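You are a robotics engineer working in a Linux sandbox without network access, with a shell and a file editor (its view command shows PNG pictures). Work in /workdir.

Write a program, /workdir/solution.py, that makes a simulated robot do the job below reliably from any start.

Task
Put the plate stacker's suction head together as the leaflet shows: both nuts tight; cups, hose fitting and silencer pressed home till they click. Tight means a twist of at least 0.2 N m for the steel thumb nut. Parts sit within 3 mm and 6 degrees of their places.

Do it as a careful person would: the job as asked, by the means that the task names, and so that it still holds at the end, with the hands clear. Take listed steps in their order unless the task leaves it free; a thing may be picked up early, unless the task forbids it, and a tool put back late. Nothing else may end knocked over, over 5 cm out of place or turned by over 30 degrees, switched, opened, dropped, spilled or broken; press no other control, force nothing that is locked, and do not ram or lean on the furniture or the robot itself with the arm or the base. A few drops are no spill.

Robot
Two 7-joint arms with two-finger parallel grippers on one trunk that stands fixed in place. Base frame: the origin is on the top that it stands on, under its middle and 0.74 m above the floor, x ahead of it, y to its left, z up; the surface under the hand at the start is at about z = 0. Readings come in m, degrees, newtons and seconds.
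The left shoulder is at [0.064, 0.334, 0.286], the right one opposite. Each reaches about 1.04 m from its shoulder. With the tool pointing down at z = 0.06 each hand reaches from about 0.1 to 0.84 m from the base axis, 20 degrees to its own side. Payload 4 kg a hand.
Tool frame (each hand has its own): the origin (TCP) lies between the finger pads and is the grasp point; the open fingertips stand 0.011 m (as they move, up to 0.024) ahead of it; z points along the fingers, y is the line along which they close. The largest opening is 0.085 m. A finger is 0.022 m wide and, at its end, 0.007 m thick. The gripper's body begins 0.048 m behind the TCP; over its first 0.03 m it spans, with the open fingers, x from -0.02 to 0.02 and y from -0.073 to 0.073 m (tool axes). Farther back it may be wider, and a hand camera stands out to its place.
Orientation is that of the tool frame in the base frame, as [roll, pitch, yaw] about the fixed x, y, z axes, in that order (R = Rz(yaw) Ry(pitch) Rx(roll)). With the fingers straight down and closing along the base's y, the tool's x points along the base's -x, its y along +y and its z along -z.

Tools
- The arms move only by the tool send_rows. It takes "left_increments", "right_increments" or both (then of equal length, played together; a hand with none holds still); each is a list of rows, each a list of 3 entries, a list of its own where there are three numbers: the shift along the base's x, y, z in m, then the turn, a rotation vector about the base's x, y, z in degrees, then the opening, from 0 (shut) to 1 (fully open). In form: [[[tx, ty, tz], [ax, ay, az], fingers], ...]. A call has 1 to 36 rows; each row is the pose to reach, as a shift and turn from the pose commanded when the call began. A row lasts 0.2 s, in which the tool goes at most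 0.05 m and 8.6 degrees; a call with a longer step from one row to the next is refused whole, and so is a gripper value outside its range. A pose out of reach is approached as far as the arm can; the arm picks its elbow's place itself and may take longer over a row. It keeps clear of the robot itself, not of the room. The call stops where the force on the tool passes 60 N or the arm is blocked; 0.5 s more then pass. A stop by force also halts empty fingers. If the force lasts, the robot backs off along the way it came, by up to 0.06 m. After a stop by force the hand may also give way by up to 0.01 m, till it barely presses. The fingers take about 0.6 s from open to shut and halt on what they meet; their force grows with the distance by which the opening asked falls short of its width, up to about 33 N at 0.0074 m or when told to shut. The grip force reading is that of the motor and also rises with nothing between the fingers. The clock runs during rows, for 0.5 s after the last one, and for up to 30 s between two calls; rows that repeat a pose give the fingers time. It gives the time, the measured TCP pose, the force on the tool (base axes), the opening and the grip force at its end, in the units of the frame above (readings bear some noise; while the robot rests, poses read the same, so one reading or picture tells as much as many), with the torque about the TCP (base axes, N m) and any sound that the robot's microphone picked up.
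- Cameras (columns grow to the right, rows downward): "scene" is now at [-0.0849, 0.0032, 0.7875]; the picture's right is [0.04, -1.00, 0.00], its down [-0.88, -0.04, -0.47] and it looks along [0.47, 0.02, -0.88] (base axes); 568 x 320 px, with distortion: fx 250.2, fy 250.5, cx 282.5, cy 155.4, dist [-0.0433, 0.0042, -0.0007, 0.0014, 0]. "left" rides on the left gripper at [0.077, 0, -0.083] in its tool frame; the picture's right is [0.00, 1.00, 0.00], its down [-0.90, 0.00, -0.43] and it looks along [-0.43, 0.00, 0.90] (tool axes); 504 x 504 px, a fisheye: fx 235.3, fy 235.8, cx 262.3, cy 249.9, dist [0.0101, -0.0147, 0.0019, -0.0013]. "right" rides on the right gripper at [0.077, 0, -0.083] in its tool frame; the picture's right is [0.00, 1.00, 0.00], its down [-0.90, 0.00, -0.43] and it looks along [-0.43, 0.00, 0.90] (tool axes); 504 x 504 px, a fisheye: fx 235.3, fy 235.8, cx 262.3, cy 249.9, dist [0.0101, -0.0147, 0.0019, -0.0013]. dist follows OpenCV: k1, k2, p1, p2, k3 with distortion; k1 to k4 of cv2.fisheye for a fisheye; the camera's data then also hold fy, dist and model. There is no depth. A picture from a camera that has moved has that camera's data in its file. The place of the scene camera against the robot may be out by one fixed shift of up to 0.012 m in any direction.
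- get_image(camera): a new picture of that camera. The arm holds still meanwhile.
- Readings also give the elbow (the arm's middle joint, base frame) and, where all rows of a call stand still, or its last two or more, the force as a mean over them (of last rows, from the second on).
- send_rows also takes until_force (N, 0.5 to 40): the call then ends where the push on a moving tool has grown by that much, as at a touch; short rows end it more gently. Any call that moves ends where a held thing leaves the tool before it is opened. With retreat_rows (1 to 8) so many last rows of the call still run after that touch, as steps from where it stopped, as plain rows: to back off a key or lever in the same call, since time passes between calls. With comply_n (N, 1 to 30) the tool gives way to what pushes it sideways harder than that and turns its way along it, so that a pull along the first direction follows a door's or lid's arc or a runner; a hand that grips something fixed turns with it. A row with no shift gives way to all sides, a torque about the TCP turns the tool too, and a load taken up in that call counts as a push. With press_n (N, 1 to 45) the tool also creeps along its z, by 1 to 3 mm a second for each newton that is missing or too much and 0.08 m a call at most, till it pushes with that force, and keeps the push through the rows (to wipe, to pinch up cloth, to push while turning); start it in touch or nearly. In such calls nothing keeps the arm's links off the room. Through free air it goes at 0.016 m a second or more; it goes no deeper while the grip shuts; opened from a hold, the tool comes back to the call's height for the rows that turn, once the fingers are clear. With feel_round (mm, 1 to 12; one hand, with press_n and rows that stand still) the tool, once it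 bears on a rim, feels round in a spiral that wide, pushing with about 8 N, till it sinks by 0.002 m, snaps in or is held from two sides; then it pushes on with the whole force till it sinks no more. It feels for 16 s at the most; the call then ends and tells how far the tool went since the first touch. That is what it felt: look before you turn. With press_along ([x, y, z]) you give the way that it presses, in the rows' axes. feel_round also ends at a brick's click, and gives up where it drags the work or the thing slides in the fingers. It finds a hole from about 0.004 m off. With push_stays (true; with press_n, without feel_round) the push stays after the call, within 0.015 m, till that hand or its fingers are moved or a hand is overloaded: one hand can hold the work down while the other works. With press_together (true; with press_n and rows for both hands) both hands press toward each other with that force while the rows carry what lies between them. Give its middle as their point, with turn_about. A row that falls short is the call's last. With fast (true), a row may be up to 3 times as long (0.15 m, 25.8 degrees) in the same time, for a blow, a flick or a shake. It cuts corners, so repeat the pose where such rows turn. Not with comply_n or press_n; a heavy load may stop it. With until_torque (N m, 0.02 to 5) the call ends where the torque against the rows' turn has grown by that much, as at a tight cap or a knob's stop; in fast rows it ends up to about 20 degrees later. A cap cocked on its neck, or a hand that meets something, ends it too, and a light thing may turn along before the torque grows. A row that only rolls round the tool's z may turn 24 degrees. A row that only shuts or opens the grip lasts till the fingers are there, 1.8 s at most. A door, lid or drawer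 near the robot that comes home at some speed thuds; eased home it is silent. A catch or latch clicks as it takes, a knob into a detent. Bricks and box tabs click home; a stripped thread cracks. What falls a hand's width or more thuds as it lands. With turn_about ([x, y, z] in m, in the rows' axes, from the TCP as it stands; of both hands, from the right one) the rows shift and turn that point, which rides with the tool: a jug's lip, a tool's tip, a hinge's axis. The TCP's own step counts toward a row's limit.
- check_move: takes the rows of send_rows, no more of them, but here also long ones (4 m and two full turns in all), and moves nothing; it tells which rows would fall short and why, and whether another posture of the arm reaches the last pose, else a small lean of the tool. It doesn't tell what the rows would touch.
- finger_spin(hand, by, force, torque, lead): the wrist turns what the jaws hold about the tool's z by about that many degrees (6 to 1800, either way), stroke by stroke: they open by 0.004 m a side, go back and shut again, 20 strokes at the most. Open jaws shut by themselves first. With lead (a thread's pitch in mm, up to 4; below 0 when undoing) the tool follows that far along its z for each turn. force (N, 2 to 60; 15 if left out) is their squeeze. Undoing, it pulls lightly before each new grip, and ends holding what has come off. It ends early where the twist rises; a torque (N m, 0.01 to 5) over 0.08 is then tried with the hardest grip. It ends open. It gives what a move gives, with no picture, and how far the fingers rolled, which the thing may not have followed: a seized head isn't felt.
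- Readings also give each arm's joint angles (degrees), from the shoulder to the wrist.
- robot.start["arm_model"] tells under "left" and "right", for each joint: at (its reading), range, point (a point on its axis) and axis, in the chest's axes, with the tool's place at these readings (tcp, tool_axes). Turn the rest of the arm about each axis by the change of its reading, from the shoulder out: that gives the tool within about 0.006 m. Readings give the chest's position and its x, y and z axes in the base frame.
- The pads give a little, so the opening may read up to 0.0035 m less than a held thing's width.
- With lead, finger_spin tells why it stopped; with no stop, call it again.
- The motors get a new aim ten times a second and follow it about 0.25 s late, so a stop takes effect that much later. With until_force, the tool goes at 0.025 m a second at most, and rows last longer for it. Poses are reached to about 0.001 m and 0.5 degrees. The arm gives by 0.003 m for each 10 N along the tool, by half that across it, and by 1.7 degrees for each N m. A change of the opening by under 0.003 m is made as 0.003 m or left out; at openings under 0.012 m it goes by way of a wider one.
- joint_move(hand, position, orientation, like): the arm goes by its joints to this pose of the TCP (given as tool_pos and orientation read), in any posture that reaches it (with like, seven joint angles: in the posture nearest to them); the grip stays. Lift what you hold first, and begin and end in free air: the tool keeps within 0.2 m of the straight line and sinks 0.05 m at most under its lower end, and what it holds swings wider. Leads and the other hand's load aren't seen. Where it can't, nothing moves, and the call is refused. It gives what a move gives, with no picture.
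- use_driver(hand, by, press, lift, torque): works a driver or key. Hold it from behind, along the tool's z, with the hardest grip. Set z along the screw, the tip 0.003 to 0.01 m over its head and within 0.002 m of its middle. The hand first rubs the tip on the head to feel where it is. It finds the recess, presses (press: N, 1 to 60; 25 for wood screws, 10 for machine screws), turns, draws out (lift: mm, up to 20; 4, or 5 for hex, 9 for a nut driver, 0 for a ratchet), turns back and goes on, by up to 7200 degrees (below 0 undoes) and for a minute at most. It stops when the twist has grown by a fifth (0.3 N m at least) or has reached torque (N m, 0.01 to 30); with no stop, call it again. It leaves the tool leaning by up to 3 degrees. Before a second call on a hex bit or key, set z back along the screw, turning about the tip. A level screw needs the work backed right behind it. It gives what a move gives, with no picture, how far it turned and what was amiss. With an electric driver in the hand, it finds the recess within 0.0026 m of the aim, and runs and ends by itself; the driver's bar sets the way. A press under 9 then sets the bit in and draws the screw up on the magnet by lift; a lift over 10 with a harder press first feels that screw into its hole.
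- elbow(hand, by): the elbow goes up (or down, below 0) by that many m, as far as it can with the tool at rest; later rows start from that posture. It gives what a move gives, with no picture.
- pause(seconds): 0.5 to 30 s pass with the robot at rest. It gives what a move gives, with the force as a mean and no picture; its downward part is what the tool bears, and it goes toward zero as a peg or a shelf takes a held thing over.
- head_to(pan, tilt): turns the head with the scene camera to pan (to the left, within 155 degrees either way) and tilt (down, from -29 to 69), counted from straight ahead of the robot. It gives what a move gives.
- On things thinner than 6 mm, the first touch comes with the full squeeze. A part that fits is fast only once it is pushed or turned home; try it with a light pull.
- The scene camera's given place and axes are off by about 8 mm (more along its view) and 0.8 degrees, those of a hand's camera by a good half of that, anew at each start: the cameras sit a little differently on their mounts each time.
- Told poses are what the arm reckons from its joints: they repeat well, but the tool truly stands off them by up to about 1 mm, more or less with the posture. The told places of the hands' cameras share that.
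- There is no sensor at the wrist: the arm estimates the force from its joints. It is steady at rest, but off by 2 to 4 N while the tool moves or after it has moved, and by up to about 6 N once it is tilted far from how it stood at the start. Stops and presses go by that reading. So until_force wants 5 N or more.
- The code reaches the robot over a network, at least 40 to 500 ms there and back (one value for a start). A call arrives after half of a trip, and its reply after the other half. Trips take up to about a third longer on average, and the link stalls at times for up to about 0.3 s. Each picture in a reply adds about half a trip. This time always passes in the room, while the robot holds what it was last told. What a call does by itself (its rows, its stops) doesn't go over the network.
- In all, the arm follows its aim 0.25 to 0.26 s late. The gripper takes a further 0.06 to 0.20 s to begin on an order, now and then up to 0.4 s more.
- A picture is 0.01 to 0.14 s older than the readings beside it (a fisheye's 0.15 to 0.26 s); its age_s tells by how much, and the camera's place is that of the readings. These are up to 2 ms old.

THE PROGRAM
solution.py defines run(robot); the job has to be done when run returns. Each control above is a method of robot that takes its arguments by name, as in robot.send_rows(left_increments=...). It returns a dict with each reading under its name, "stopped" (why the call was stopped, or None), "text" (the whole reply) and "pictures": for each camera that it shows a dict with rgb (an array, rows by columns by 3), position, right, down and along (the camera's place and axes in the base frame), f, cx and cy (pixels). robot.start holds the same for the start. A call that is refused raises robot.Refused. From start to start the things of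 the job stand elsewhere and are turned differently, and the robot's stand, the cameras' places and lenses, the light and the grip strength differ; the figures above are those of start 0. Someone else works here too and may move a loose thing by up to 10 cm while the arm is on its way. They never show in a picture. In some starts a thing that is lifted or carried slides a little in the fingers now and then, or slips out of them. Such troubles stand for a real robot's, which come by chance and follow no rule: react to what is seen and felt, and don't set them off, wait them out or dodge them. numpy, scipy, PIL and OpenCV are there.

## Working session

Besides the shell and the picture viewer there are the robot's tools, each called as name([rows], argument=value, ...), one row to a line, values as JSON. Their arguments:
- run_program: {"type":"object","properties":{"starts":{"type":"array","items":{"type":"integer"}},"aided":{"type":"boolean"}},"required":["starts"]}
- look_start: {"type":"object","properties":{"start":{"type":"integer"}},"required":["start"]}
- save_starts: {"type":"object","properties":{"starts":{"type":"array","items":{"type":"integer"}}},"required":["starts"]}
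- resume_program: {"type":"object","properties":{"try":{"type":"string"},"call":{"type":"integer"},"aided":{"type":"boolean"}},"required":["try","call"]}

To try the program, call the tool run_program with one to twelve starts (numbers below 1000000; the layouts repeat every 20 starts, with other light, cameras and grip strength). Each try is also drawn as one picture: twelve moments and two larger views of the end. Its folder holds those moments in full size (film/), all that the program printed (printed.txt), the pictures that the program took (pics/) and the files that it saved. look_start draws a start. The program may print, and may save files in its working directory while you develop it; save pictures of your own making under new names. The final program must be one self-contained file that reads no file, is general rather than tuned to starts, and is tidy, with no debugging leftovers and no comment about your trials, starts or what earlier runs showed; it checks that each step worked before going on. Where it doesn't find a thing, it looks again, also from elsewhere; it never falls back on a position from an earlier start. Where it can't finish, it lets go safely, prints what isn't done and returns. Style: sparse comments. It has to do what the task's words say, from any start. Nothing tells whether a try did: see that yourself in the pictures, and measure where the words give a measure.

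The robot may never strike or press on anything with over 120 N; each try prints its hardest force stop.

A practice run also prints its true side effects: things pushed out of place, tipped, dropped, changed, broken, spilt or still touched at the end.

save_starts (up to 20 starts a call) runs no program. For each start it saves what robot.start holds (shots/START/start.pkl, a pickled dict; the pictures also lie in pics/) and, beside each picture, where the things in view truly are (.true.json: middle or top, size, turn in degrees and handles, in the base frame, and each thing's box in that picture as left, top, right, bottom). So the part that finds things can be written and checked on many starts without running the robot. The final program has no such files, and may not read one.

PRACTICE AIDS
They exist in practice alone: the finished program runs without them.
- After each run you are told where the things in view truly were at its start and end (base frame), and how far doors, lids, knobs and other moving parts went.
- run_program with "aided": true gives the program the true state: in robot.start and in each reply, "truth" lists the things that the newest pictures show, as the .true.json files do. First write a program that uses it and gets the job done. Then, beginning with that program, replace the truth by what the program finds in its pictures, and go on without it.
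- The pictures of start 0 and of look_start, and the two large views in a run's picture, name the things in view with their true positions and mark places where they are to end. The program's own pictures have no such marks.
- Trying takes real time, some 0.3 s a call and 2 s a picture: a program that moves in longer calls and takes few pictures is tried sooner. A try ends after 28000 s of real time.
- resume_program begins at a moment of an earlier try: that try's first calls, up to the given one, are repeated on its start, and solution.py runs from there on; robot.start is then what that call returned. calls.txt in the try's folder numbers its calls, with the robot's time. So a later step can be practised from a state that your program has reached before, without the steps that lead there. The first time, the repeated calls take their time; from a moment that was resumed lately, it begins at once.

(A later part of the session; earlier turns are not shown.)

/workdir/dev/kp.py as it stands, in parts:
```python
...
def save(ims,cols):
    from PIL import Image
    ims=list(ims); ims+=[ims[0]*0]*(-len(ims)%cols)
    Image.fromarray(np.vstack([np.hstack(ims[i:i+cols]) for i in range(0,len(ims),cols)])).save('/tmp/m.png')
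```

View /tmp/m.png

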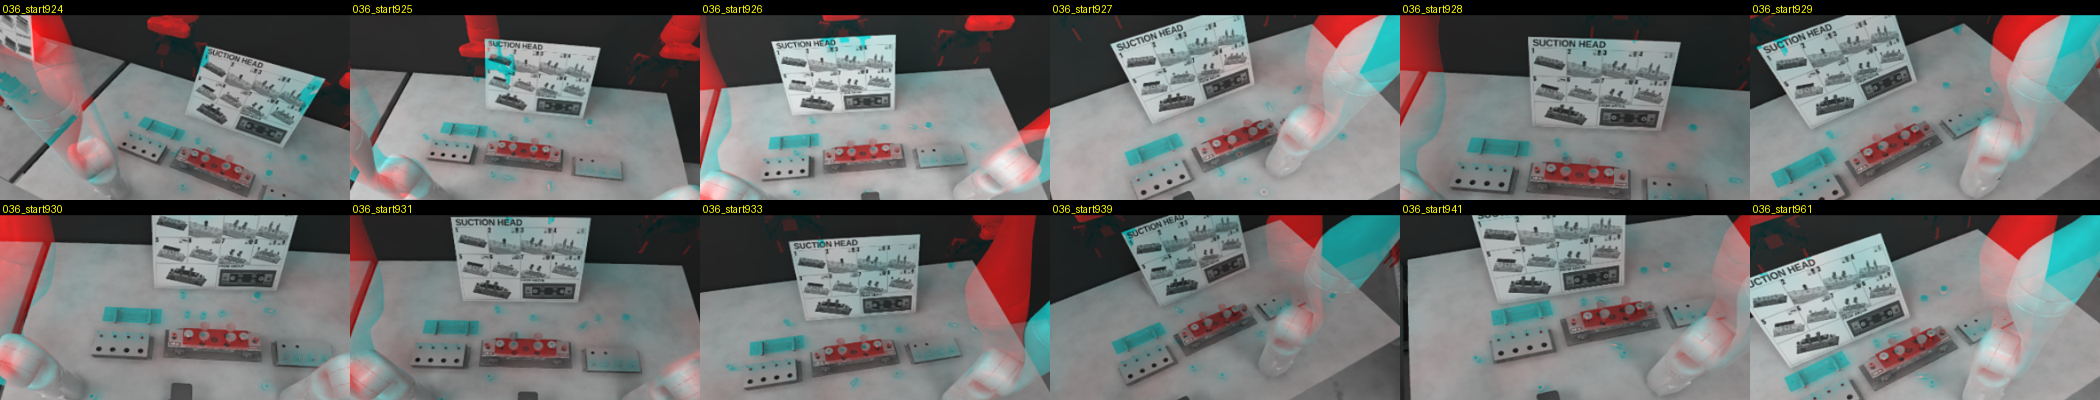

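View /tmp/m2.png

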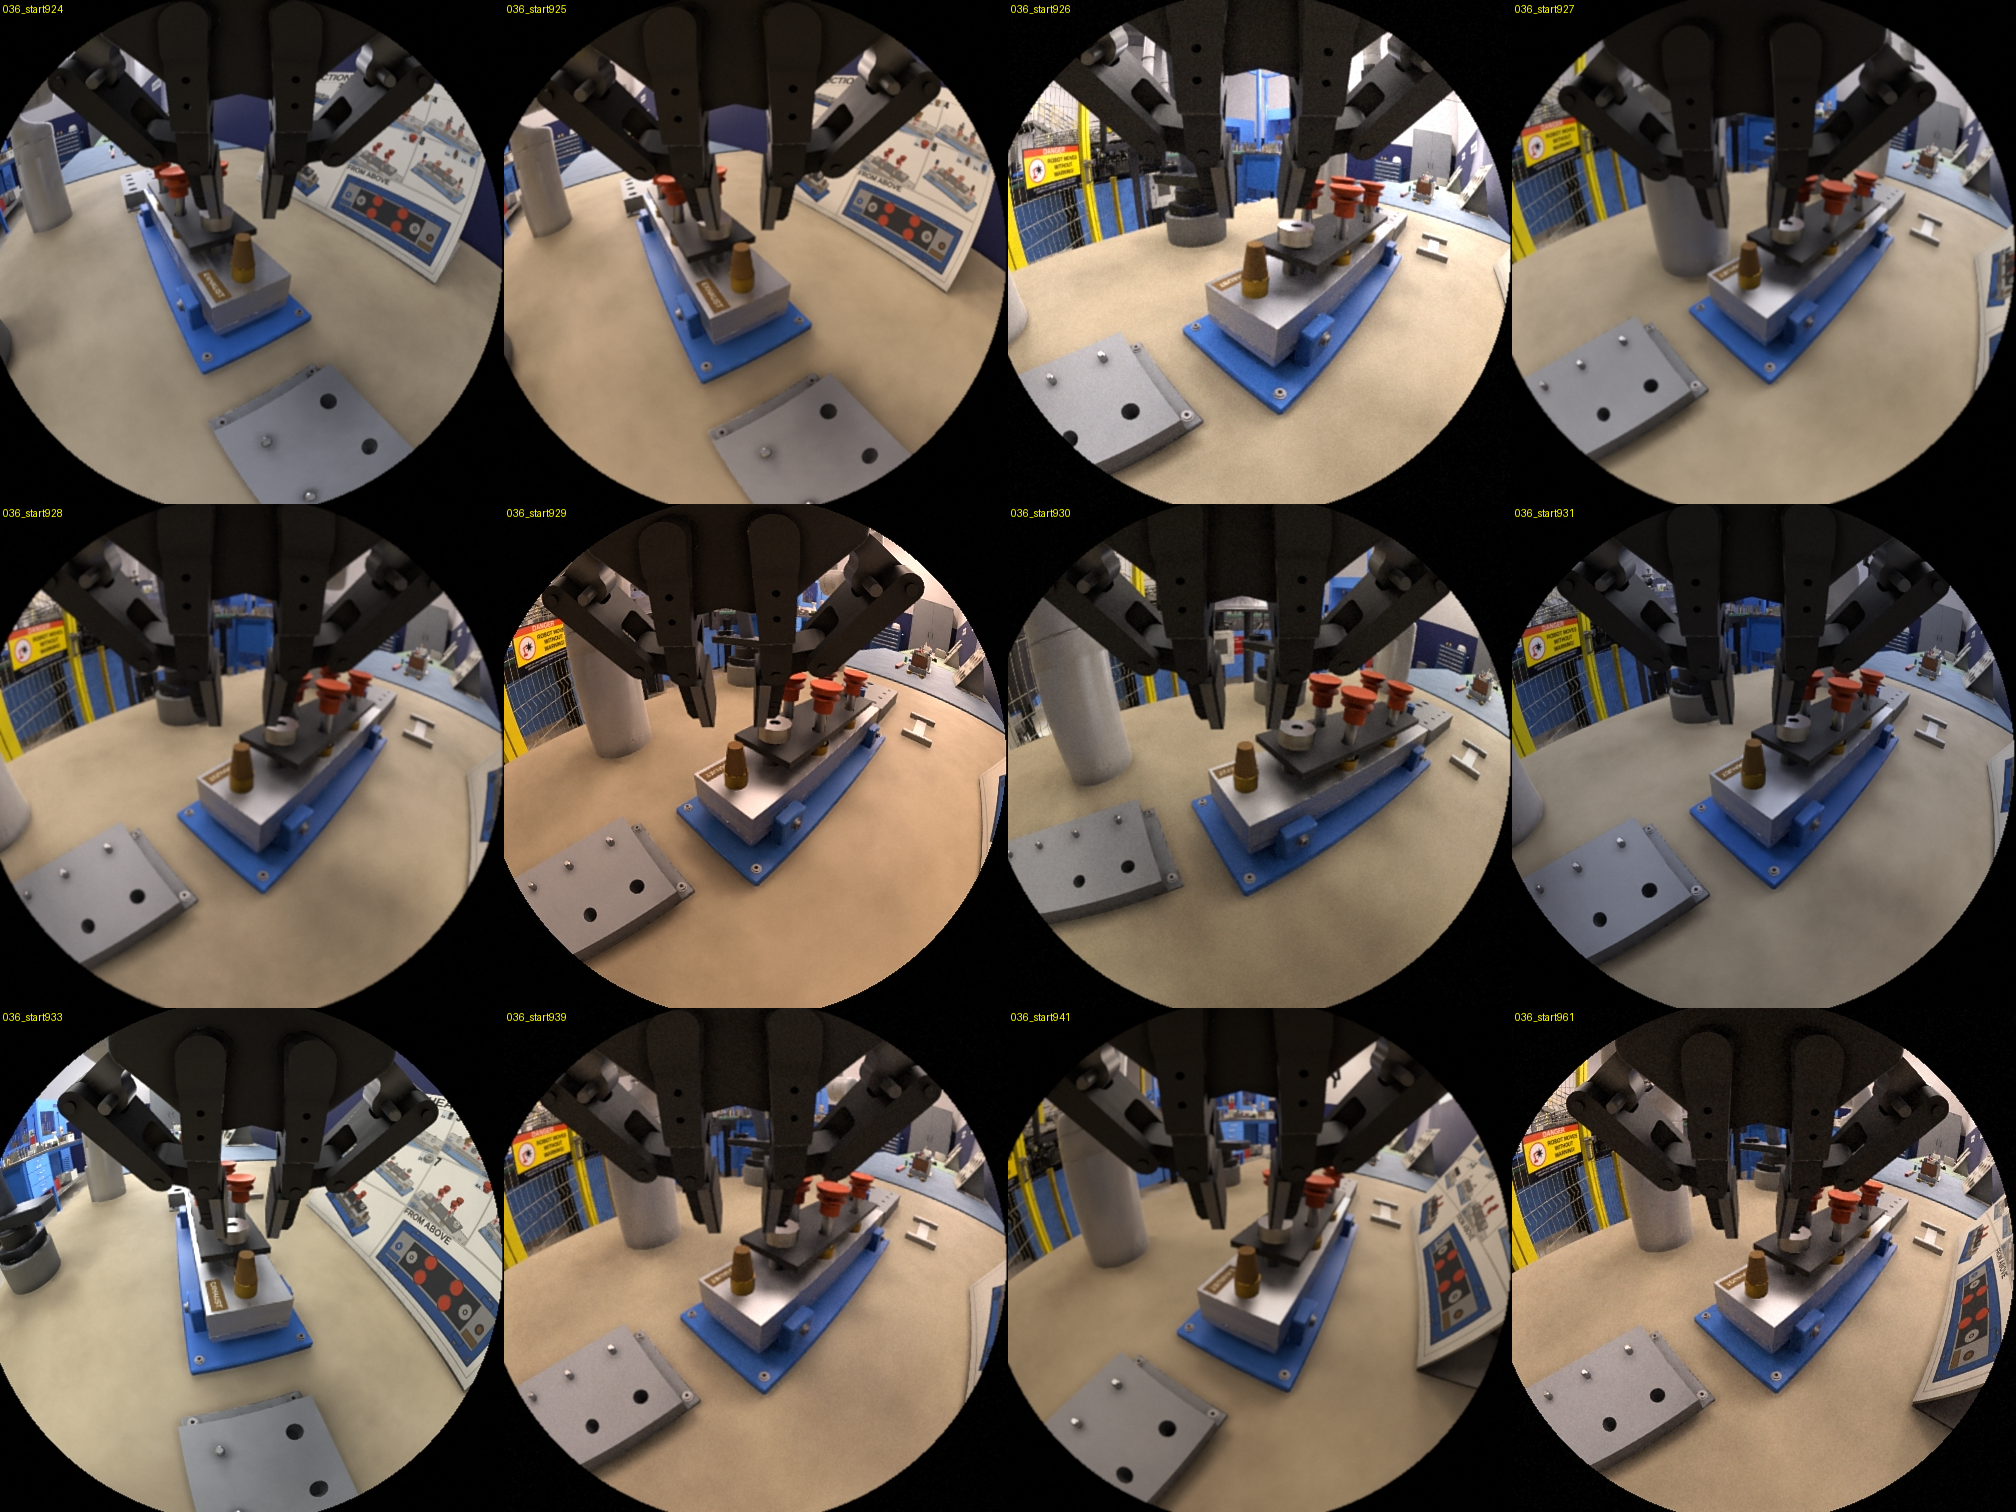

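run_program(starts=[932,934,935,936,937,938,940,942,943,947,959,981])

```text
start 932: the program ran to its end; ended at 1477 s after 555 calls; force stops 0; side effects: none; picture: runs/037_start932/film.png
truly, at the start (base frame, m): guide bush middle [0.167, 0.268, 0.016], turned -122.0 degrees; plunger stem middle [0.294, 0.303, 0.039], turned -90.0 degrees; guide bush middle [0.159, 0.165, 0.016], turned -128.0 degrees; plunger stem middle [0.294, 0.261, 0.039], turned -90.0 degrees; guide bush middle [0.448, 0.4, 0.016], turned 133.0 degrees; plunger stem middle [0.294, 0.219, 0.039], turned -90.0 degrees; guide bush middle [0.402, -0.002, 0.016], turned -92.0 degrees; plunger stem middle [0.294, 0.177, 0.039], turned -90.0 degrees; dust filter middle [0.195, -0.093, 0.019], turned -38.0 degrees; keeper plate middle [0.39, 0.22, 0.015], turned -90.0 degrees; suction cup middle [0.248, -0.257, 0.031], turned -90.0 degrees; suction cup middle [0.248, -0.299, 0.031], turned -90.0 degrees; suction cup middle [0.248, -0.341, 0.031], turned -90.0 degrees; suction cup middle [0.248, -0.383, 0.031], turned -90.0 degrees; steel thumb nut middle [0.383, -0.137, 0.008], turned 171.0 degrees; steel thumb nut middle [0.457, -0.222, 0.008], turned -39.0 degrees
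truly, at the end (base frame, m): keeper plate middle [0.29, -0.04, 0.069], turned -91.0 degrees; suction cup middle [0.307, -0.005, 0.102], turned -105.0 degrees; suction cup middle [0.307, -0.076, 0.102], turned -105.0 degrees; suction cup middle [0.273, -0.004, 0.102], turned -150.0 degrees; suction cup middle [0.272, -0.077, 0.102], turned -134.0 degrees; steel thumb nut middle [0.29, 0.038, 0.08], turned -170.0 degrees; steel thumb nut middle [0.29, -0.118, 0.08], turned -22.0 degrees; hose fitting middle [0.29, 0.079, 0.058], turned 141.0 degrees; silencer middle [0.29, -0.159, 0.062], turned -59.0 degrees
guide bush: it slipped out of the fingers
The suction head is assembled.

start 934: the program ran to its end; ended at 1337 s after 535 calls; force stops 0; side effects: none; picture: runs/037_start934/film.png
truly, at the start (base frame, m): guide bush middle [0.124, -0.096, 0.016], turned 55.0 degrees; plunger stem middle [0.294, 0.203, 0.039], turned -90.0 degrees; guide bush middle [0.185, -0.085, 0.016], turned 101.0 degrees; plunger stem middle [0.294, 0.161, 0.039], turned -90.0 degrees; guide bush middle [0.208, 0.319, 0.016], turned 106.0 degrees; plunger stem middle [0.294, 0.119, 0.039], turned -90.0 degrees; guide bush middle [0.447, 0.224, 0.016], turned -96.0 degrees; plunger stem middle [0.294, 0.077, 0.039], turned -90.0 degrees; dust filter middle [0.204, -0.416, 0.019], turned 51.0 degrees; keeper plate middle [0.39, 0.12, 0.015], turned -90.0 degrees; suction cup middle [0.248, -0.357, 0.031], turned -90.0 degrees; suction cup middle [0.248, -0.399, 0.031], turned -90.0 degrees; suction cup middle [0.248, -0.441, 0.031], turned -90.0 degrees; suction cup middle [0.248, -0.483, 0.031], turned -90.0 degrees; steel thumb nut middle [0.06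, -0.469, 0.008], turned -89.0 degrees; steel thumb nut middle [0.417, -0.265, 0.008], turned 173.0 degrees
truly, at the end (base frame, m): guide bush middle [0.273, -0.175, 0.045], turned 121.0 degrees; keeper plate middle [0.29, -0.14, 0.069], turned -90.0 degrees; suction cup middle [0.307, -0.104, 0.102], turned -75.0 degrees; suction cup middle [0.307, -0.177, 0.102], turned -150.0 degrees; suction cup middle [0.273, -0.104, 0.102], turned -180.0 degrees; suction cup middle [0.274, -0.175, 0.102], turned 45.0 degrees; steel thumb nut middle [0.29, -0.218, 0.08], turned 23.0 degrees; steel thumb nut middle [0.29, -0.062, 0.08], turned 158.0 degrees; hose fitting middle [0.29, -0.021, 0.058], turned 67.0 degrees; silencer middle [0.29, -0.259, 0.062], turned -29.0 degrees
The suction head is assembled.

start 935: the program ran to its end; ended at 1727 s after 593 calls; force stops 0; side effects: none; picture: runs/037_start935/film.png
truly, at the start (base frame, m): guide bush middle [0.296, 0.362, 0.016], turned -100.0 degrees; plunger stem middle [0.244, 0.253, 0.039], turned -90.0 degrees; guide bush middle [0.436, 0.161, 0.016], turned 174.0 degrees; plunger stem middle [0.244, 0.211, 0.039], turned -90.0 degrees; guide bush middle [0.319, -0.018, 0.016], turned -127.0 degrees; plunger stem middle [0.244, 0.169, 0.039], turned -90.0 degrees; guide bush middle [0.357, -0.146, 0.016], turned -21.0 degrees; plunger stem middle [0.244, 0.127, 0.039], turned -90.0 degrees; dust filter middle [0.377, -0.236, 0.019], turned -179.0 degrees; keeper plate middle [0.34, 0.17, 0.015], turned -90.0 degrees; suction cup middle [0.198, -0.307, 0.031], turned -90.0 degrees; suction cup middle [0.198, -0.349, 0.031], turned -90.0 degrees; suction cup middle [0.198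, -0.391, 0.031], turned -90.0 degrees; suction cup middle [0.198, -0.433, 0.031], turned -90.0 degrees; steel thumb nut middle [0.078, -0.249, 0.008], turned 123.0 degrees; steel thumb nut middle [0.388, -0.393, 0.008], turned 174.0 degrees
truly, at the end (base frame, m): plunger stem middle [0.223, -0.127, 0.068], turned -45.0 degrees; plunger stem middle [0.223, -0.054, 0.068], turned -60.0 degrees; guide bush middle [0.257, -0.054, 0.045], turned -127.0 degrees; plunger stem middle [0.257, -0.126, 0.068], turned -75.0 degrees; guide bush middle [0.257, -0.126, 0.045], turned -6.0 degrees; plunger stem middle [0.257, -0.054, 0.068], turned -75.0 degrees; keeper plate middle [0.24, -0.09, 0.069], turned -91.0 degrees; suction cup middle [0.257, -0.054, 0.102], turned -75.0 degrees; suction cup middle [0.257, -0.126, 0.102], turned -60.0 degrees; suction cup middle [0.223, -0.054, 0.102], turned -119.0 degrees; suction cup middle [0.223, -0.127, 0.102], turned -134.0 degrees; steel thumb nut middle [0.24, -0.012, 0.08], turned -34.0 degrees; steel thumb nut middle [0.24, -0.168, 0.08], turned -108.0 degrees; hose fitting middle [0.24, 0.029, 0.058], turned 67.0 degrees; silencer middle [0.24, -0.209, 0.062], turned -120.0 degrees; red bus bar middle [0.16, 0.93, 0.008], turned -90.0 degrees
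dust filter: it is not where it was seen
The suction head is assembled.

start 936: the program ran to its end; ended at 1368 s after 493 calls; force stops 0; side effects: none; picture: runs/037_start936/film.png
truly, at the start (base frame, m): guide bush middle [0.344, 0.343, 0.016], turned 1.0 degrees; plunger stem middle [0.294, 0.303, 0.039], turned -90.0 degrees; guide bush middle [0.098, 0.243, 0.016], turned 53.0 degrees; plunger stem middle [0.294, 0.261, 0.039], turned -90.0 degrees; guide bush middle [0.332, 0.21, 0.016], turned -4.0 degrees; plunger stem middle [0.294, 0.219, 0.039], turned -90.0 degrees; guide bush middle [0.123, -0.093, 0.016], turned -31.0 degrees; plunger stem middle [0.294, 0.177, 0.039], turned -90.0 degrees; dust filter middle [0.327, -0.336, 0.019], turned -74.0 degrees; keeper plate middle [0.39, 0.22, 0.015], turned -90.0 degrees; suction cup middle [0.248, -0.257, 0.031], turned -90.0 degrees; suction cup middle [0.248, -0.299, 0.031], turned -90.0 degrees; suction cup middle [0.248, -0.341, 0.031], turned -90.0 degrees; suction cup middle [0.248, -0.383, 0.031], turned -90.0 degrees; steel thumb nut middle [0.458, -0.21, 0.008], turned 164.0 degrees; steel thumb nut middle [0.198, -0.248, 0.008], turned -40.0 degrees
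truly, at the end (base frame, m): keeper plate middle [0.29, -0.04, 0.069], turned -91.0 degrees; suction cup middle [0.307, -0.005, 0.102], turned -30.0 degrees; suction cup middle [0.307, -0.077, 0.102], turned -45.0 degrees; suction cup middle [0.273, -0.004, 0.102], turned -135.0 degrees; suction cup middle [0.273, -0.076, 0.102], turned -30.0 degrees; steel thumb nut middle [0.29, -0.118, 0.08], turned 132.0 degrees; steel thumb nut middle [0.29, 0.038, 0.08], turned -80.0 degrees; hose fitting middle [0.29, 0.079, 0.058], turned 67.0 degrees; silencer middle [0.29, -0.159, 0.062], turned -60.0 degrees
thumb nut: the fingers did not close on it
The suction head is assembled.

start 937: the program ran to its end; ended at 1458 s after 513 calls; force stops 0; side effects: none; picture: runs/037_start937/film.png
truly, at the start (base frame, m): guide bush middle [0.176, 0.196, 0.016], turned -30.0 degrees; plunger stem middle [0.244, 0.453, 0.039], turned -90.0 degrees; guide bush middle [0.291, 0.082, 0.024], turned 105.0 degrees; plunger stem middle [0.244, 0.411, 0.039], turned -90.0 degrees; guide bush middle [0.131, -0.015, 0.016], turned 37.0 degrees; plunger stem middle [0.244, 0.369, 0.039], turned -90.0 degrees; guide bush middle [0.394, 0.106, 0.016], turned 131.0 degrees; plunger stem middle [0.244, 0.327, 0.039], turned -90.0 degrees; dust filter middle [0.33, 0.133, 0.019], turned -23.0 degrees; keeper plate middle [0.34, 0.37, 0.015], turned -90.0 degrees; suction cup middle [0.198, -0.107, 0.031], turned -90.0 degrees; suction cup middle [0.198, -0.149, 0.031], turned -90.0 degrees; suction cup middle [0.198, -0.191, 0.031], turned -90.0 degrees; suction cup middle [0.198, -0.233, 0.031], turned -90.0 degrees; steel thumb nut middle [0.42, 0.048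, 0.008], turned -81.0 degrees; steel thumb nut middle [0.393, -0.292, 0.008], turned 105.0 degrees
truly, at the end (base frame, m): plunger stem middle [0.222, 0.073, 0.068], turned -179.0 degrees; plunger stem middle [0.257, 0.074, 0.068], turned -45.0 degrees; keeper plate middle [0.24, 0.11, 0.069], turned -91.0 degrees; suction cup middle [0.257, 0.145, 0.102], turned -29.0 degrees; suction cup middle [0.257, 0.074, 0.102], turned -45.0 degrees; suction cup middle [0.223, 0.146, 0.102], turned -15.0 degrees; suction cup middle [0.222, 0.073, 0.102], turned -30.0 degrees; steel thumb nut middle [0.24, 0.188, 0.08], turned -77.0 degrees; steel thumb nut middle [0.24, 0.032, 0.08], turned 176.0 degrees; hose fitting middle [0.24, 0.229, 0.058], turned 67.0 degrees; silencer middle [0.24, -0.009, 0.062], turned 134.0 degrees
hose fitting: it slipped out of the fingers
silencer: it is not where it was seen
The suction head is assembled.

start 938: the program ran to its end; ended at 311 s after 114 calls; force stops 0; side effects: none; picture: runs/037_start938/film.png
truly, at the start (base frame, m): guide bush middle [0.057, 0.579, 0.016], turned 154.0 degrees; plunger stem middle [0.244, 0.553, 0.039], turned -90.0 degrees; guide bush middle [0.515, 0.428, 0.016], turned -5.0 degrees; plunger stem middle [0.244, 0.511, 0.039], turned -90.0 degrees; guide bush middle [0.119, 0.219, 0.016], turned -118.0 degrees; plunger stem middle [0.244, 0.469, 0.039], turned -90.0 degrees; guide bush middle [0.114, 0.162, 0.016], turned -18.0 degrees; plunger stem middle [0.244, 0.427, 0.039], turned -90.0 degrees; dust filter middle [0.077, 0.048, 0.019], turned 0.0 degrees; keeper plate middle [0.34, 0.47, 0.015], turned -90.0 degrees; suction cup middle [0.198, -0.007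, 0.031], turned -90.0 degrees; suction cup middle [0.198, -0.049, 0.031], turned -90.0 degrees; suction cup middle [0.198, -0.091, 0.031], turned -90.0 degrees; suction cup middle [0.222, -0.135, 0.031], turned -83.0 degrees; steel thumb nut middle [0.117, -0.166, 0.008], turned 21.0 degrees; steel thumb nut middle [0.305, -0.113, 0.008], turned -171.0 degrees
truly, at the end (base frame, m): guide bush middle [0.057, 0.579, 0.016], turned 154.0 degrees; plunger stem middle [0.244, 0.553, 0.039], turned -90.0 degrees; guide bush middle [0.515, 0.428, 0.016], turned -5.0 degrees; plunger stem middle [0.244, 0.511, 0.039], turned -90.0 degrees; guide bush middle [0.119, 0.219, 0.016], turned -118.0 degrees; plunger stem middle [0.244, 0.469, 0.039], turned -90.0 degrees; guide bush middle [0.114, 0.162, 0.016], turned -18.0 degrees; plunger stem middle [0.244, 0.427, 0.039], turned -90.0 degrees; dust filter middle [0.077, 0.048, 0.019], turned 0.0 degrees; keeper plate middle [0.34, 0.47, 0.015], turned -90.0 degrees; suction cup middle [0.198, -0.007, 0.031], turned -90.0 degrees; suction cup middle [0.198, -0.049, 0.031], turned -90.0 degrees; suction cup middle [0.198, -0.091, 0.031], turned -90.0 degrees; suction cup middle [0.222, -0.135, 0.031], turned -83.0 degrees; steel thumb nut middle [0.117, -0.166, 0.008], turned 21.0 degrees; steel thumb nut middle [0.305, -0.113, 0.008], turned -171.0 degrees
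survey: the bar does not show as expected
survey: the bar does not show as expected
survey: the bar does not show as expected
Stopped: the station could not be measured.
Not done: dust filter, guide bush, guide bush, guide bush, guide bush, plunger stem, plunger stem, plunger stem, plunger stem, keeper plate, thumb nut, thumb nut, suction cup, suction cup, suction cup, suction cup, hose fitting, silencer.

start 940: the program ran to its end; ended at 1593 s after 610 calls; force stops 0; side effects: none; picture: runs/037_start940/film.png
truly, at the start (base frame, m): guide bush middle [0.324, 0.254, 0.009], turned -140.0 degrees; plunger stem middle [0.294, 0.203, 0.039], turned -90.0 degrees; guide bush middle [0.381, -0.035, 0.016], turned 134.0 degrees; plunger stem middle [0.294, 0.161, 0.039], turned -90.0 degrees; guide bush middle [0.137, 0.033, 0.016], turned 156.0 degrees; plunger stem middle [0.294, 0.119, 0.039], turned -90.0 degrees; guide bush middle [0.277, 0.3, 0.016], turned -57.0 degrees; plunger stem middle [0.294, 0.077, 0.039], turned -90.0 degrees; dust filter middle [0.406, -0.159, 0.019], turned 51.0 degrees; keeper plate middle [0.39, 0.12, 0.015], turned -90.0 degrees; suction cup middle [0.248, -0.357, 0.031], turned -90.0 degrees; suction cup middle [0.248, -0.399, 0.031], turned -90.0 degrees; suction cup middle [0.248, -0.441, 0.031], turned -90.0 degrees; suction cup middle [0.248, -0.483, 0.031], turned -90.0 degrees; steel thumb nut middle [0.116, -0.448, 0.008], turned -152.0 degrees; steel thumb nut middle [0.402, -0.34, 0.008], turned -108.0 degrees
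truly, at the end (base frame, m): plunger stem middle [0.273, -0.175, 0.068], turned 179.0 degrees; guide bush middle [0.307, -0.104, 0.045], turned 127.0 degrees; plunger stem middle [0.273, -0.104, 0.068], turned -149.0 degrees; guide bush middle [0.307, -0.177, 0.045], turned 95.0 degrees; plunger stem middle [0.307, -0.177, 0.068], turned -150.0 degrees; keeper plate middle [0.289, -0.14, 0.069], turned -90.0 degrees; suction cup middle [0.307, -0.104, 0.102], turned -75.0 degrees; suction cup middle [0.307, -0.177, 0.102], turned -150.0 degrees; suction cup middle [0.273, -0.104, 0.102], turned 30.0 degrees; suction cup middle [0.273, -0.175, 0.102], turned 45.0 degrees; steel thumb nut middle [0.29, -0.218, 0.08], turned -119.0 degrees; steel thumb nut middle [0.29, -0.062, 0.08], turned -43.0 degrees; hose fitting middle [0.29, -0.021, 0.058], turned 172.0 degrees; silencer middle [0.29, -0.259, 0.062], turned -60.0 degrees; small positive plate middle [0.305, 0.895, 0.058], turned 90.0 degrees
keeper plate: it slipped out of the fingers
suction cup: it slipped out of the fingers
The suction head is assembled.

start 942: the program ran to its end; ended at 1797 s after 666 calls; force stops 0; side effects: none; picture: runs/037_start942/film.png
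truly, at the start (base frame, m): guide bush middle [0.337, 0.045, 0.024], turned -88.0 degrees; plunger stem middle [0.294, 0.403, 0.039], turned -90.0 degrees; guide bush middle [0.381, 0.147, 0.016], turned -7.0 degrees; plunger stem middle [0.294, 0.361, 0.039], turned -90.0 degrees; guide bush middle [0.072, 0.227, 0.016], turned 50.0 degrees; plunger stem middle [0.294, 0.319, 0.039], turned -90.0 degrees; guide bush middle [0.181, 0.236, 0.016], turned 77.0 degrees; plunger stem middle [0.294, 0.277, 0.039], turned -90.0 degrees; dust filter middle [0.145, -0.223, 0.019], turned 153.0 degrees; keeper plate middle [0.39, 0.32, 0.015], turned -90.0 degrees; suction cup middle [0.248, -0.157, 0.031], turned -90.0 degrees; suction cup middle [0.248, -0.199, 0.031], turned -90.0 degrees; suction cup middle [0.248, -0.241, 0.031], turned -90.0 degrees; suction cup middle [0.264, -0.284, 0.031], turned -91.0 degrees; steel thumb nut middle [0.444, -0.254, 0.008], turned -159.0 degrees; steel thumb nut middle [0.09, -0.234, 0.008], turned 47.0 degrees
truly, at the end (base frame, m): plunger stem middle [0.273, 0.024, 0.068], turned -130.0 degrees; guide bush middle [0.306, 0.025, 0.045], turned -25.0 degrees; plunger stem middle [0.307, 0.025, 0.068], turned -176.0 degrees; keeper plate middle [0.289, 0.061, 0.069], turned -90.0 degrees; suction cup middle [0.306, 0.096, 0.102], turned -30.0 degrees; suction cup middle [0.307, 0.025, 0.102], turned -108.0 degrees; suction cup middle [0.273, 0.096, 0.102], turned 0.0 degrees; suction cup middle [0.273, 0.024, 0.102], turned -28.0 degrees; steel thumb nut middle [0.29, 0.138, 0.08], turned -79.0 degrees; steel thumb nut middle [0.29, -0.018, 0.08], turned 11.0 degrees; hose fitting middle [0.29, 0.179, 0.058], turned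 67.0 degrees; silencer middle [0.29, -0.059, 0.062], turned 59.0 degrees
guide bush: it slipped out of the fingers
keeper plate: it slipped out of the fingers
keeper plate: it slipped out of the fingers
keeper plate: it slipped out of the fingers
silencer: it slipped out of the fingers
The suction head is assembled.

start 943: the program ran to its end; ended at 1520 s after 525 calls; force stops 0; side effects: none; picture: runs/037_start943/film.png
truly, at the start (base frame, m): guide bush middle [0.153, 0.022, 0.016], turned -80.0 degrees; plunger stem middle [0.294, 0.203, 0.039], turned -90.0 degrees; guide bush middle [0.168, -0.078, 0.016], turned 171.0 degrees; plunger stem middle [0.294, 0.161, 0.039], turned -90.0 degrees; guide bush middle [0.433, -0.036, 0.016], turned 55.0 degrees; plunger stem middle [0.294, 0.119, 0.039], turned -90.0 degrees; guide bush middle [0.337, -0.016, 0.024], turned 82.0 degrees; plunger stem middle [0.294, 0.077, 0.039], turned -90.0 degrees; dust filter middle [0.167, -0.196, 0.019], turned 36.0 degrees; keeper plate middle [0.39, 0.12, 0.015], turned -90.0 degrees; suction cup middle [0.248, -0.357, 0.031], turned -90.0 degrees; suction cup middle [0.248, -0.399, 0.031], turned -90.0 degrees; suction cup middle [0.248, -0.441, 0.031], turned -90.0 degrees; suction cup middle [0.248, -0.483, 0.031], turned -90.0 degrees; steel thumb nut middle [0.462, -0.103, 0.008], turned 102.0 degrees; steel thumb nut middle [0.36, -0.405, 0.008], turned 124.0 degrees
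truly, at the end (base frame, m): plunger stem middle [0.273, -0.175, 0.068], turned -180.0 degrees; plunger stem middle [0.273, -0.104, 0.068], turned -150.0 degrees; guide bush middle [0.307, -0.104, 0.045], turned -174.0 degrees; plunger stem middle [0.308, -0.105, 0.068], turned -135.0 degrees; keeper plate middle [0.29, -0.14, 0.069], turned -91.0 degrees; suction cup middle [0.308, -0.105, 0.102], turned -15.0 degrees; suction cup middle [0.307, -0.177, 0.102], turned -90.0 degrees; suction cup middle [0.273, -0.104, 0.102], turned 165.0 degrees; suction cup middle [0.273, -0.175, 0.102], turned 45.0 degrees; steel thumb nut middle [0.29, -0.062, 0.08], turned 60.0 degrees; steel thumb nut middle [0.29, -0.218, 0.08], turned 112.0 degrees; hose fitting middle [0.29, -0.021, 0.058], turned 68.0 degrees; silencer middle [0.29, -0.259, 0.062], turned -146.0 degrees
The suction head is assembled.

start 947: the program ran to its end; ended at 1606 s after 612 calls; force stops 0; side effects: none; picture: runs/037_start947/film.png
truly, at the start (base frame, m): guide bush middle [0.12, -0.14, 0.009], turned 109.0 degrees; plunger stem middle [0.194, 0.103, 0.039], turned -90.0 degrees; guide bush middle [-0.005, -0.084, 0.016], turned 87.0 degrees; plunger stem middle [0.194, 0.061, 0.039], turned -90.0 degrees; guide bush middle [0.141, -0.219, 0.024], turned -82.0 degrees; plunger stem middle [0.194, 0.019, 0.039], turned -90.0 degrees; guide bush middle [0.054, -0.195, 0.016], turned -111.0 degrees; plunger stem middle [0.194, -0.023, 0.039], turned -90.0 degrees; dust filter middle [0.324, -0.168, 0.019], turned 149.0 degrees; keeper plate middle [0.29, 0.02, 0.015], turned -90.0 degrees; suction cup middle [0.166, -0.455, 0.031], turned -92.0 degrees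; suction cup middle [0.148, -0.499, 0.031], turned -90.0 degrees; suction cup middle [0.148, -0.541, 0.031], turned -90.0 degrees; suction cup middle [0.162, -0.586, 0.031], turned -86.0 degrees; steel thumb nut middle [-0.009, -0.229, 0.008], turned 27.0 degrees; steel thumb nut middle [0.059, -0.588, 0.008], turned -114.0 degrees
truly, at the end (base frame, m): guide bush middle [0.207, -0.276, 0.045], turned 158.0 degrees; guide bush middle [0.207, -0.204, 0.045], turned -37.0 degrees; plunger stem middle [0.207, -0.205, 0.068], turned -120.0 degrees; keeper plate middle [0.189, -0.241, 0.069], turned -90.0 degrees; suction cup middle [0.207, -0.205, 0.102], turned -107.0 degrees; suction cup middle [0.207, -0.276, 0.102], turned -120.0 degrees; suction cup middle [0.172, -0.204, 0.102], turned 0.0 degrees; suction cup middle [0.173, -0.277, 0.102], turned -102.0 degrees; steel thumb nut middle [0.19, -0.162, 0.08], turned -139.0 degrees; steel thumb nut middle [0.19, -0.318, 0.08], turned 40.0 degrees; hose fitting middle [0.19, -0.121, 0.058], turned 83.0 degrees; silencer middle [0.19, -0.359, 0.062], turned -59.0 degrees
The suction head is assembled.

start 959: the program ran to its end; ended at 1443 s after 501 calls; force stops 0; side effects: none; picture: runs/037_start959/film.png
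truly, at the start (base frame, m): guide bush middle [0.306, -0.093, 0.024], turned 84.0 degrees; plunger stem middle [0.294, 0.103, 0.039], turned -90.0 degrees; guide bush middle [0.102, -0.158, 0.016], turned 100.0 degrees; plunger stem middle [0.294, 0.061, 0.039], turned -90.0 degrees; guide bush middle [0.104, 0.093, 0.016], turned -83.0 degrees; plunger stem middle [0.294, 0.019, 0.039], turned -90.0 degrees; guide bush middle [0.176, -0.089, 0.016], turned 0.0 degrees; plunger stem middle [0.294, -0.023, 0.039], turned -90.0 degrees; dust filter middle [0.194, -0.704, 0.019], turned 109.0 degrees; keeper plate middle [0.39, 0.02, 0.015], turned -90.0 degrees; suction cup middle [0.248, -0.457, 0.031], turned -90.0 degrees; suction cup middle [0.248, -0.499, 0.031], turned -90.0 degrees; suction cup middle [0.248, -0.541, 0.031], turned -90.0 degrees; suction cup middle [0.248, -0.583, 0.031], turned -90.0 degrees; steel thumb nut middle [0.189, -0.37, 0.008], turned 20.0 degrees; steel thumb nut middle [0.177, -0.61, 0.008], turned 153.0 degrees
truly, at the end (base frame, m): guide bush middle [0.273, -0.204, 0.045], turned 116.0 degrees; plunger stem middle [0.273, -0.204, 0.068], turned -151.0 degrees; guide bush middle [0.273, -0.276, 0.045], turned 6.0 degrees; keeper plate middle [0.29, -0.239, 0.069], turned -90.0 degrees; suction cup middle [0.307, -0.276, 0.102], turned -30.0 degrees; suction cup middle [0.307, -0.204, 0.102], turned -75.0 degrees; suction cup middle [0.273, -0.204, 0.102], turned 0.0 degrees; suction cup middle [0.273, -0.276, 0.102], turned -15.0 degrees; steel thumb nut middle [0.29, -0.162, 0.08], turned 54.0 degrees; steel thumb nut middle [0.29, -0.318, 0.08], turned -159.0 degrees; hose fitting middle [0.29, -0.121, 0.058], turned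 67.0 degrees; silencer middle [0.29, -0.359, 0.062], turned -36.0 degrees; small positive plate middle [0.305, 0.727, 0.058], turned 90.0 degrees; small positive plate middle [0.305, 0.764, 0.058], turned -90.0 degrees
The suction head is assembled.

start 981: the program ran to its end; ended at 1517 s after 552 calls; force stops 0; side effects: none; picture: runs/037_start981/film.png
truly, at the start (base frame, m): guide bush middle [0.112, 0.015, 0.016], turned -148.0 degrees; plunger stem middle [0.294, 0.103, 0.039], turned -90.0 degrees; guide bush middle [0.166, -0.242, 0.016], turned 144.0 degrees; plunger stem middle [0.294, 0.061, 0.039], turned -90.0 degrees; guide bush middle [0.248, 0.175, 0.016], turned -37.0 degrees; plunger stem middle [0.294, 0.019, 0.039], turned -90.0 degrees; guide bush middle [0.387, -0.179, 0.016], turned -23.0 degrees; plunger stem middle [0.294, -0.023, 0.039], turned -90.0 degrees; dust filter middle [0.471, -0.493, 0.019], turned -94.0 degrees; keeper plate middle [0.39, 0.02, 0.015], turned -90.0 degrees; suction cup middle [0.26, -0.455, 0.031], turned -96.0 degrees; suction cup middle [0.248, -0.499, 0.031], turned -90.0 degrees; suction cup middle [0.248, -0.541, 0.031], turned -90.0 degrees; suction cup middle [0.248, -0.583, 0.031], turned -90.0 degrees; steel thumb nut middle [0.484, -0.419, 0.008], turned -74.0 degrees; steel thumb nut middle [0.276, -0.666, 0.008], turned 83.0 degrees
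truly, at the end (base frame, m): guide bush middle [0.272, -0.204, 0.045], turned -171.0 degrees; plunger stem middle [0.273, -0.275, 0.068], turned -179.0 degrees; plunger stem middle [0.273, -0.204, 0.068], turned -150.0 degrees; guide bush middle [0.273, -0.275, 0.045], turned -112.0 degrees; plunger stem middle [0.307, -0.276, 0.068], turned -165.0 degrees; plunger stem middle [0.307, -0.203, 0.068], turned -135.0 degrees; keeper plate middle [0.289, -0.24, 0.069], turned -90.0 degrees; suction cup middle [0.307, -0.203, 0.102], turned -157.0 degrees; suction cup middle [0.307, -0.276, 0.102], turned -90.0 degrees; suction cup middle [0.273, -0.204, 0.102], turned 15.0 degrees; suction cup middle [0.273, -0.275, 0.102], turned 60.0 degrees; steel thumb nut middle [0.29, -0.162, 0.08], turned -111.0 degrees; steel thumb nut middle [0.29, -0.318, 0.08], turned 85.0 degrees; hose fitting middle [0.29, -0.121, 0.058], turned -68.0 degrees; silencer middle [0.29, -0.359, 0.062], turned -59.0 degrees; small positive plate middle [0.305, 0.727, 0.058], turned 90.0 degrees
The suction head is assembled.
```

```bash
cd /workdir; ls runs/037_start938/pics/*.png | tr '\n' ' ' && python - <<'EOF'
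from PIL import Image, ImageDraw
import glob
fs=[f for f in sorted(glob.glob('runs/037_start938/pics/*.png')) if not f.split('/')[-1].startswith('000')][:10]
m=Image.new('RGB',(4*504,3*504))
for i,f in enumerate(fs):
    im=Image.open(f).convert('RGB'); im=im if 'scene' in f else im.rotate(180); ImageDraw.Draw(im).text((3,3),f[-14:],fill='yellow'); m.paste(im,(504*(i%4),504*(i//4)))
m.save('/tmp/m.png')
EOF
```

```text
runs/037_start938/pics/000_left.png runs/037_start938/pics/000_right.png runs/037_start938/pics/000_scene.png runs/037_start938/pics/008_scene.png runs/037_start938/pics/014_left.png runs/037_start938/pics/018_left.png runs/037_start938/pics/022_left.png runs/037_start938/pics/026_left.png runs/037_start938/pics/037_right.png runs/037_start938/pics/041_right.png runs/037_start938/pics/045_right.png runs/037_start938/pics/048_right.png runs/037_start938/pics/057_scene.png runs/037_start938/pics/063_left.png runs/037_start938/pics/067_left.png runs/037_start938/pics/071_left.png runs/037_start938/pics/074_left.png runs/037_start938/pics/085_right.png runs/037_start938/pics/088_right.png runs/037_start938/pics/092_right.png runs/037_start938/pics/095_right.png runs/037_start938/pics/102_scene.png runs/037_start938/pics/107_left.png runs/037_start938/pics/110_left.png runs/037_start938/pics/114_left.png runs/037_start938/pics/117_left.png runs/037_start938/pics/127_right.png runs/037_start938/pics/130_right.png runs/037_start938/pics/134_right.png runs/037_start938/pics/137_right.png 
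```

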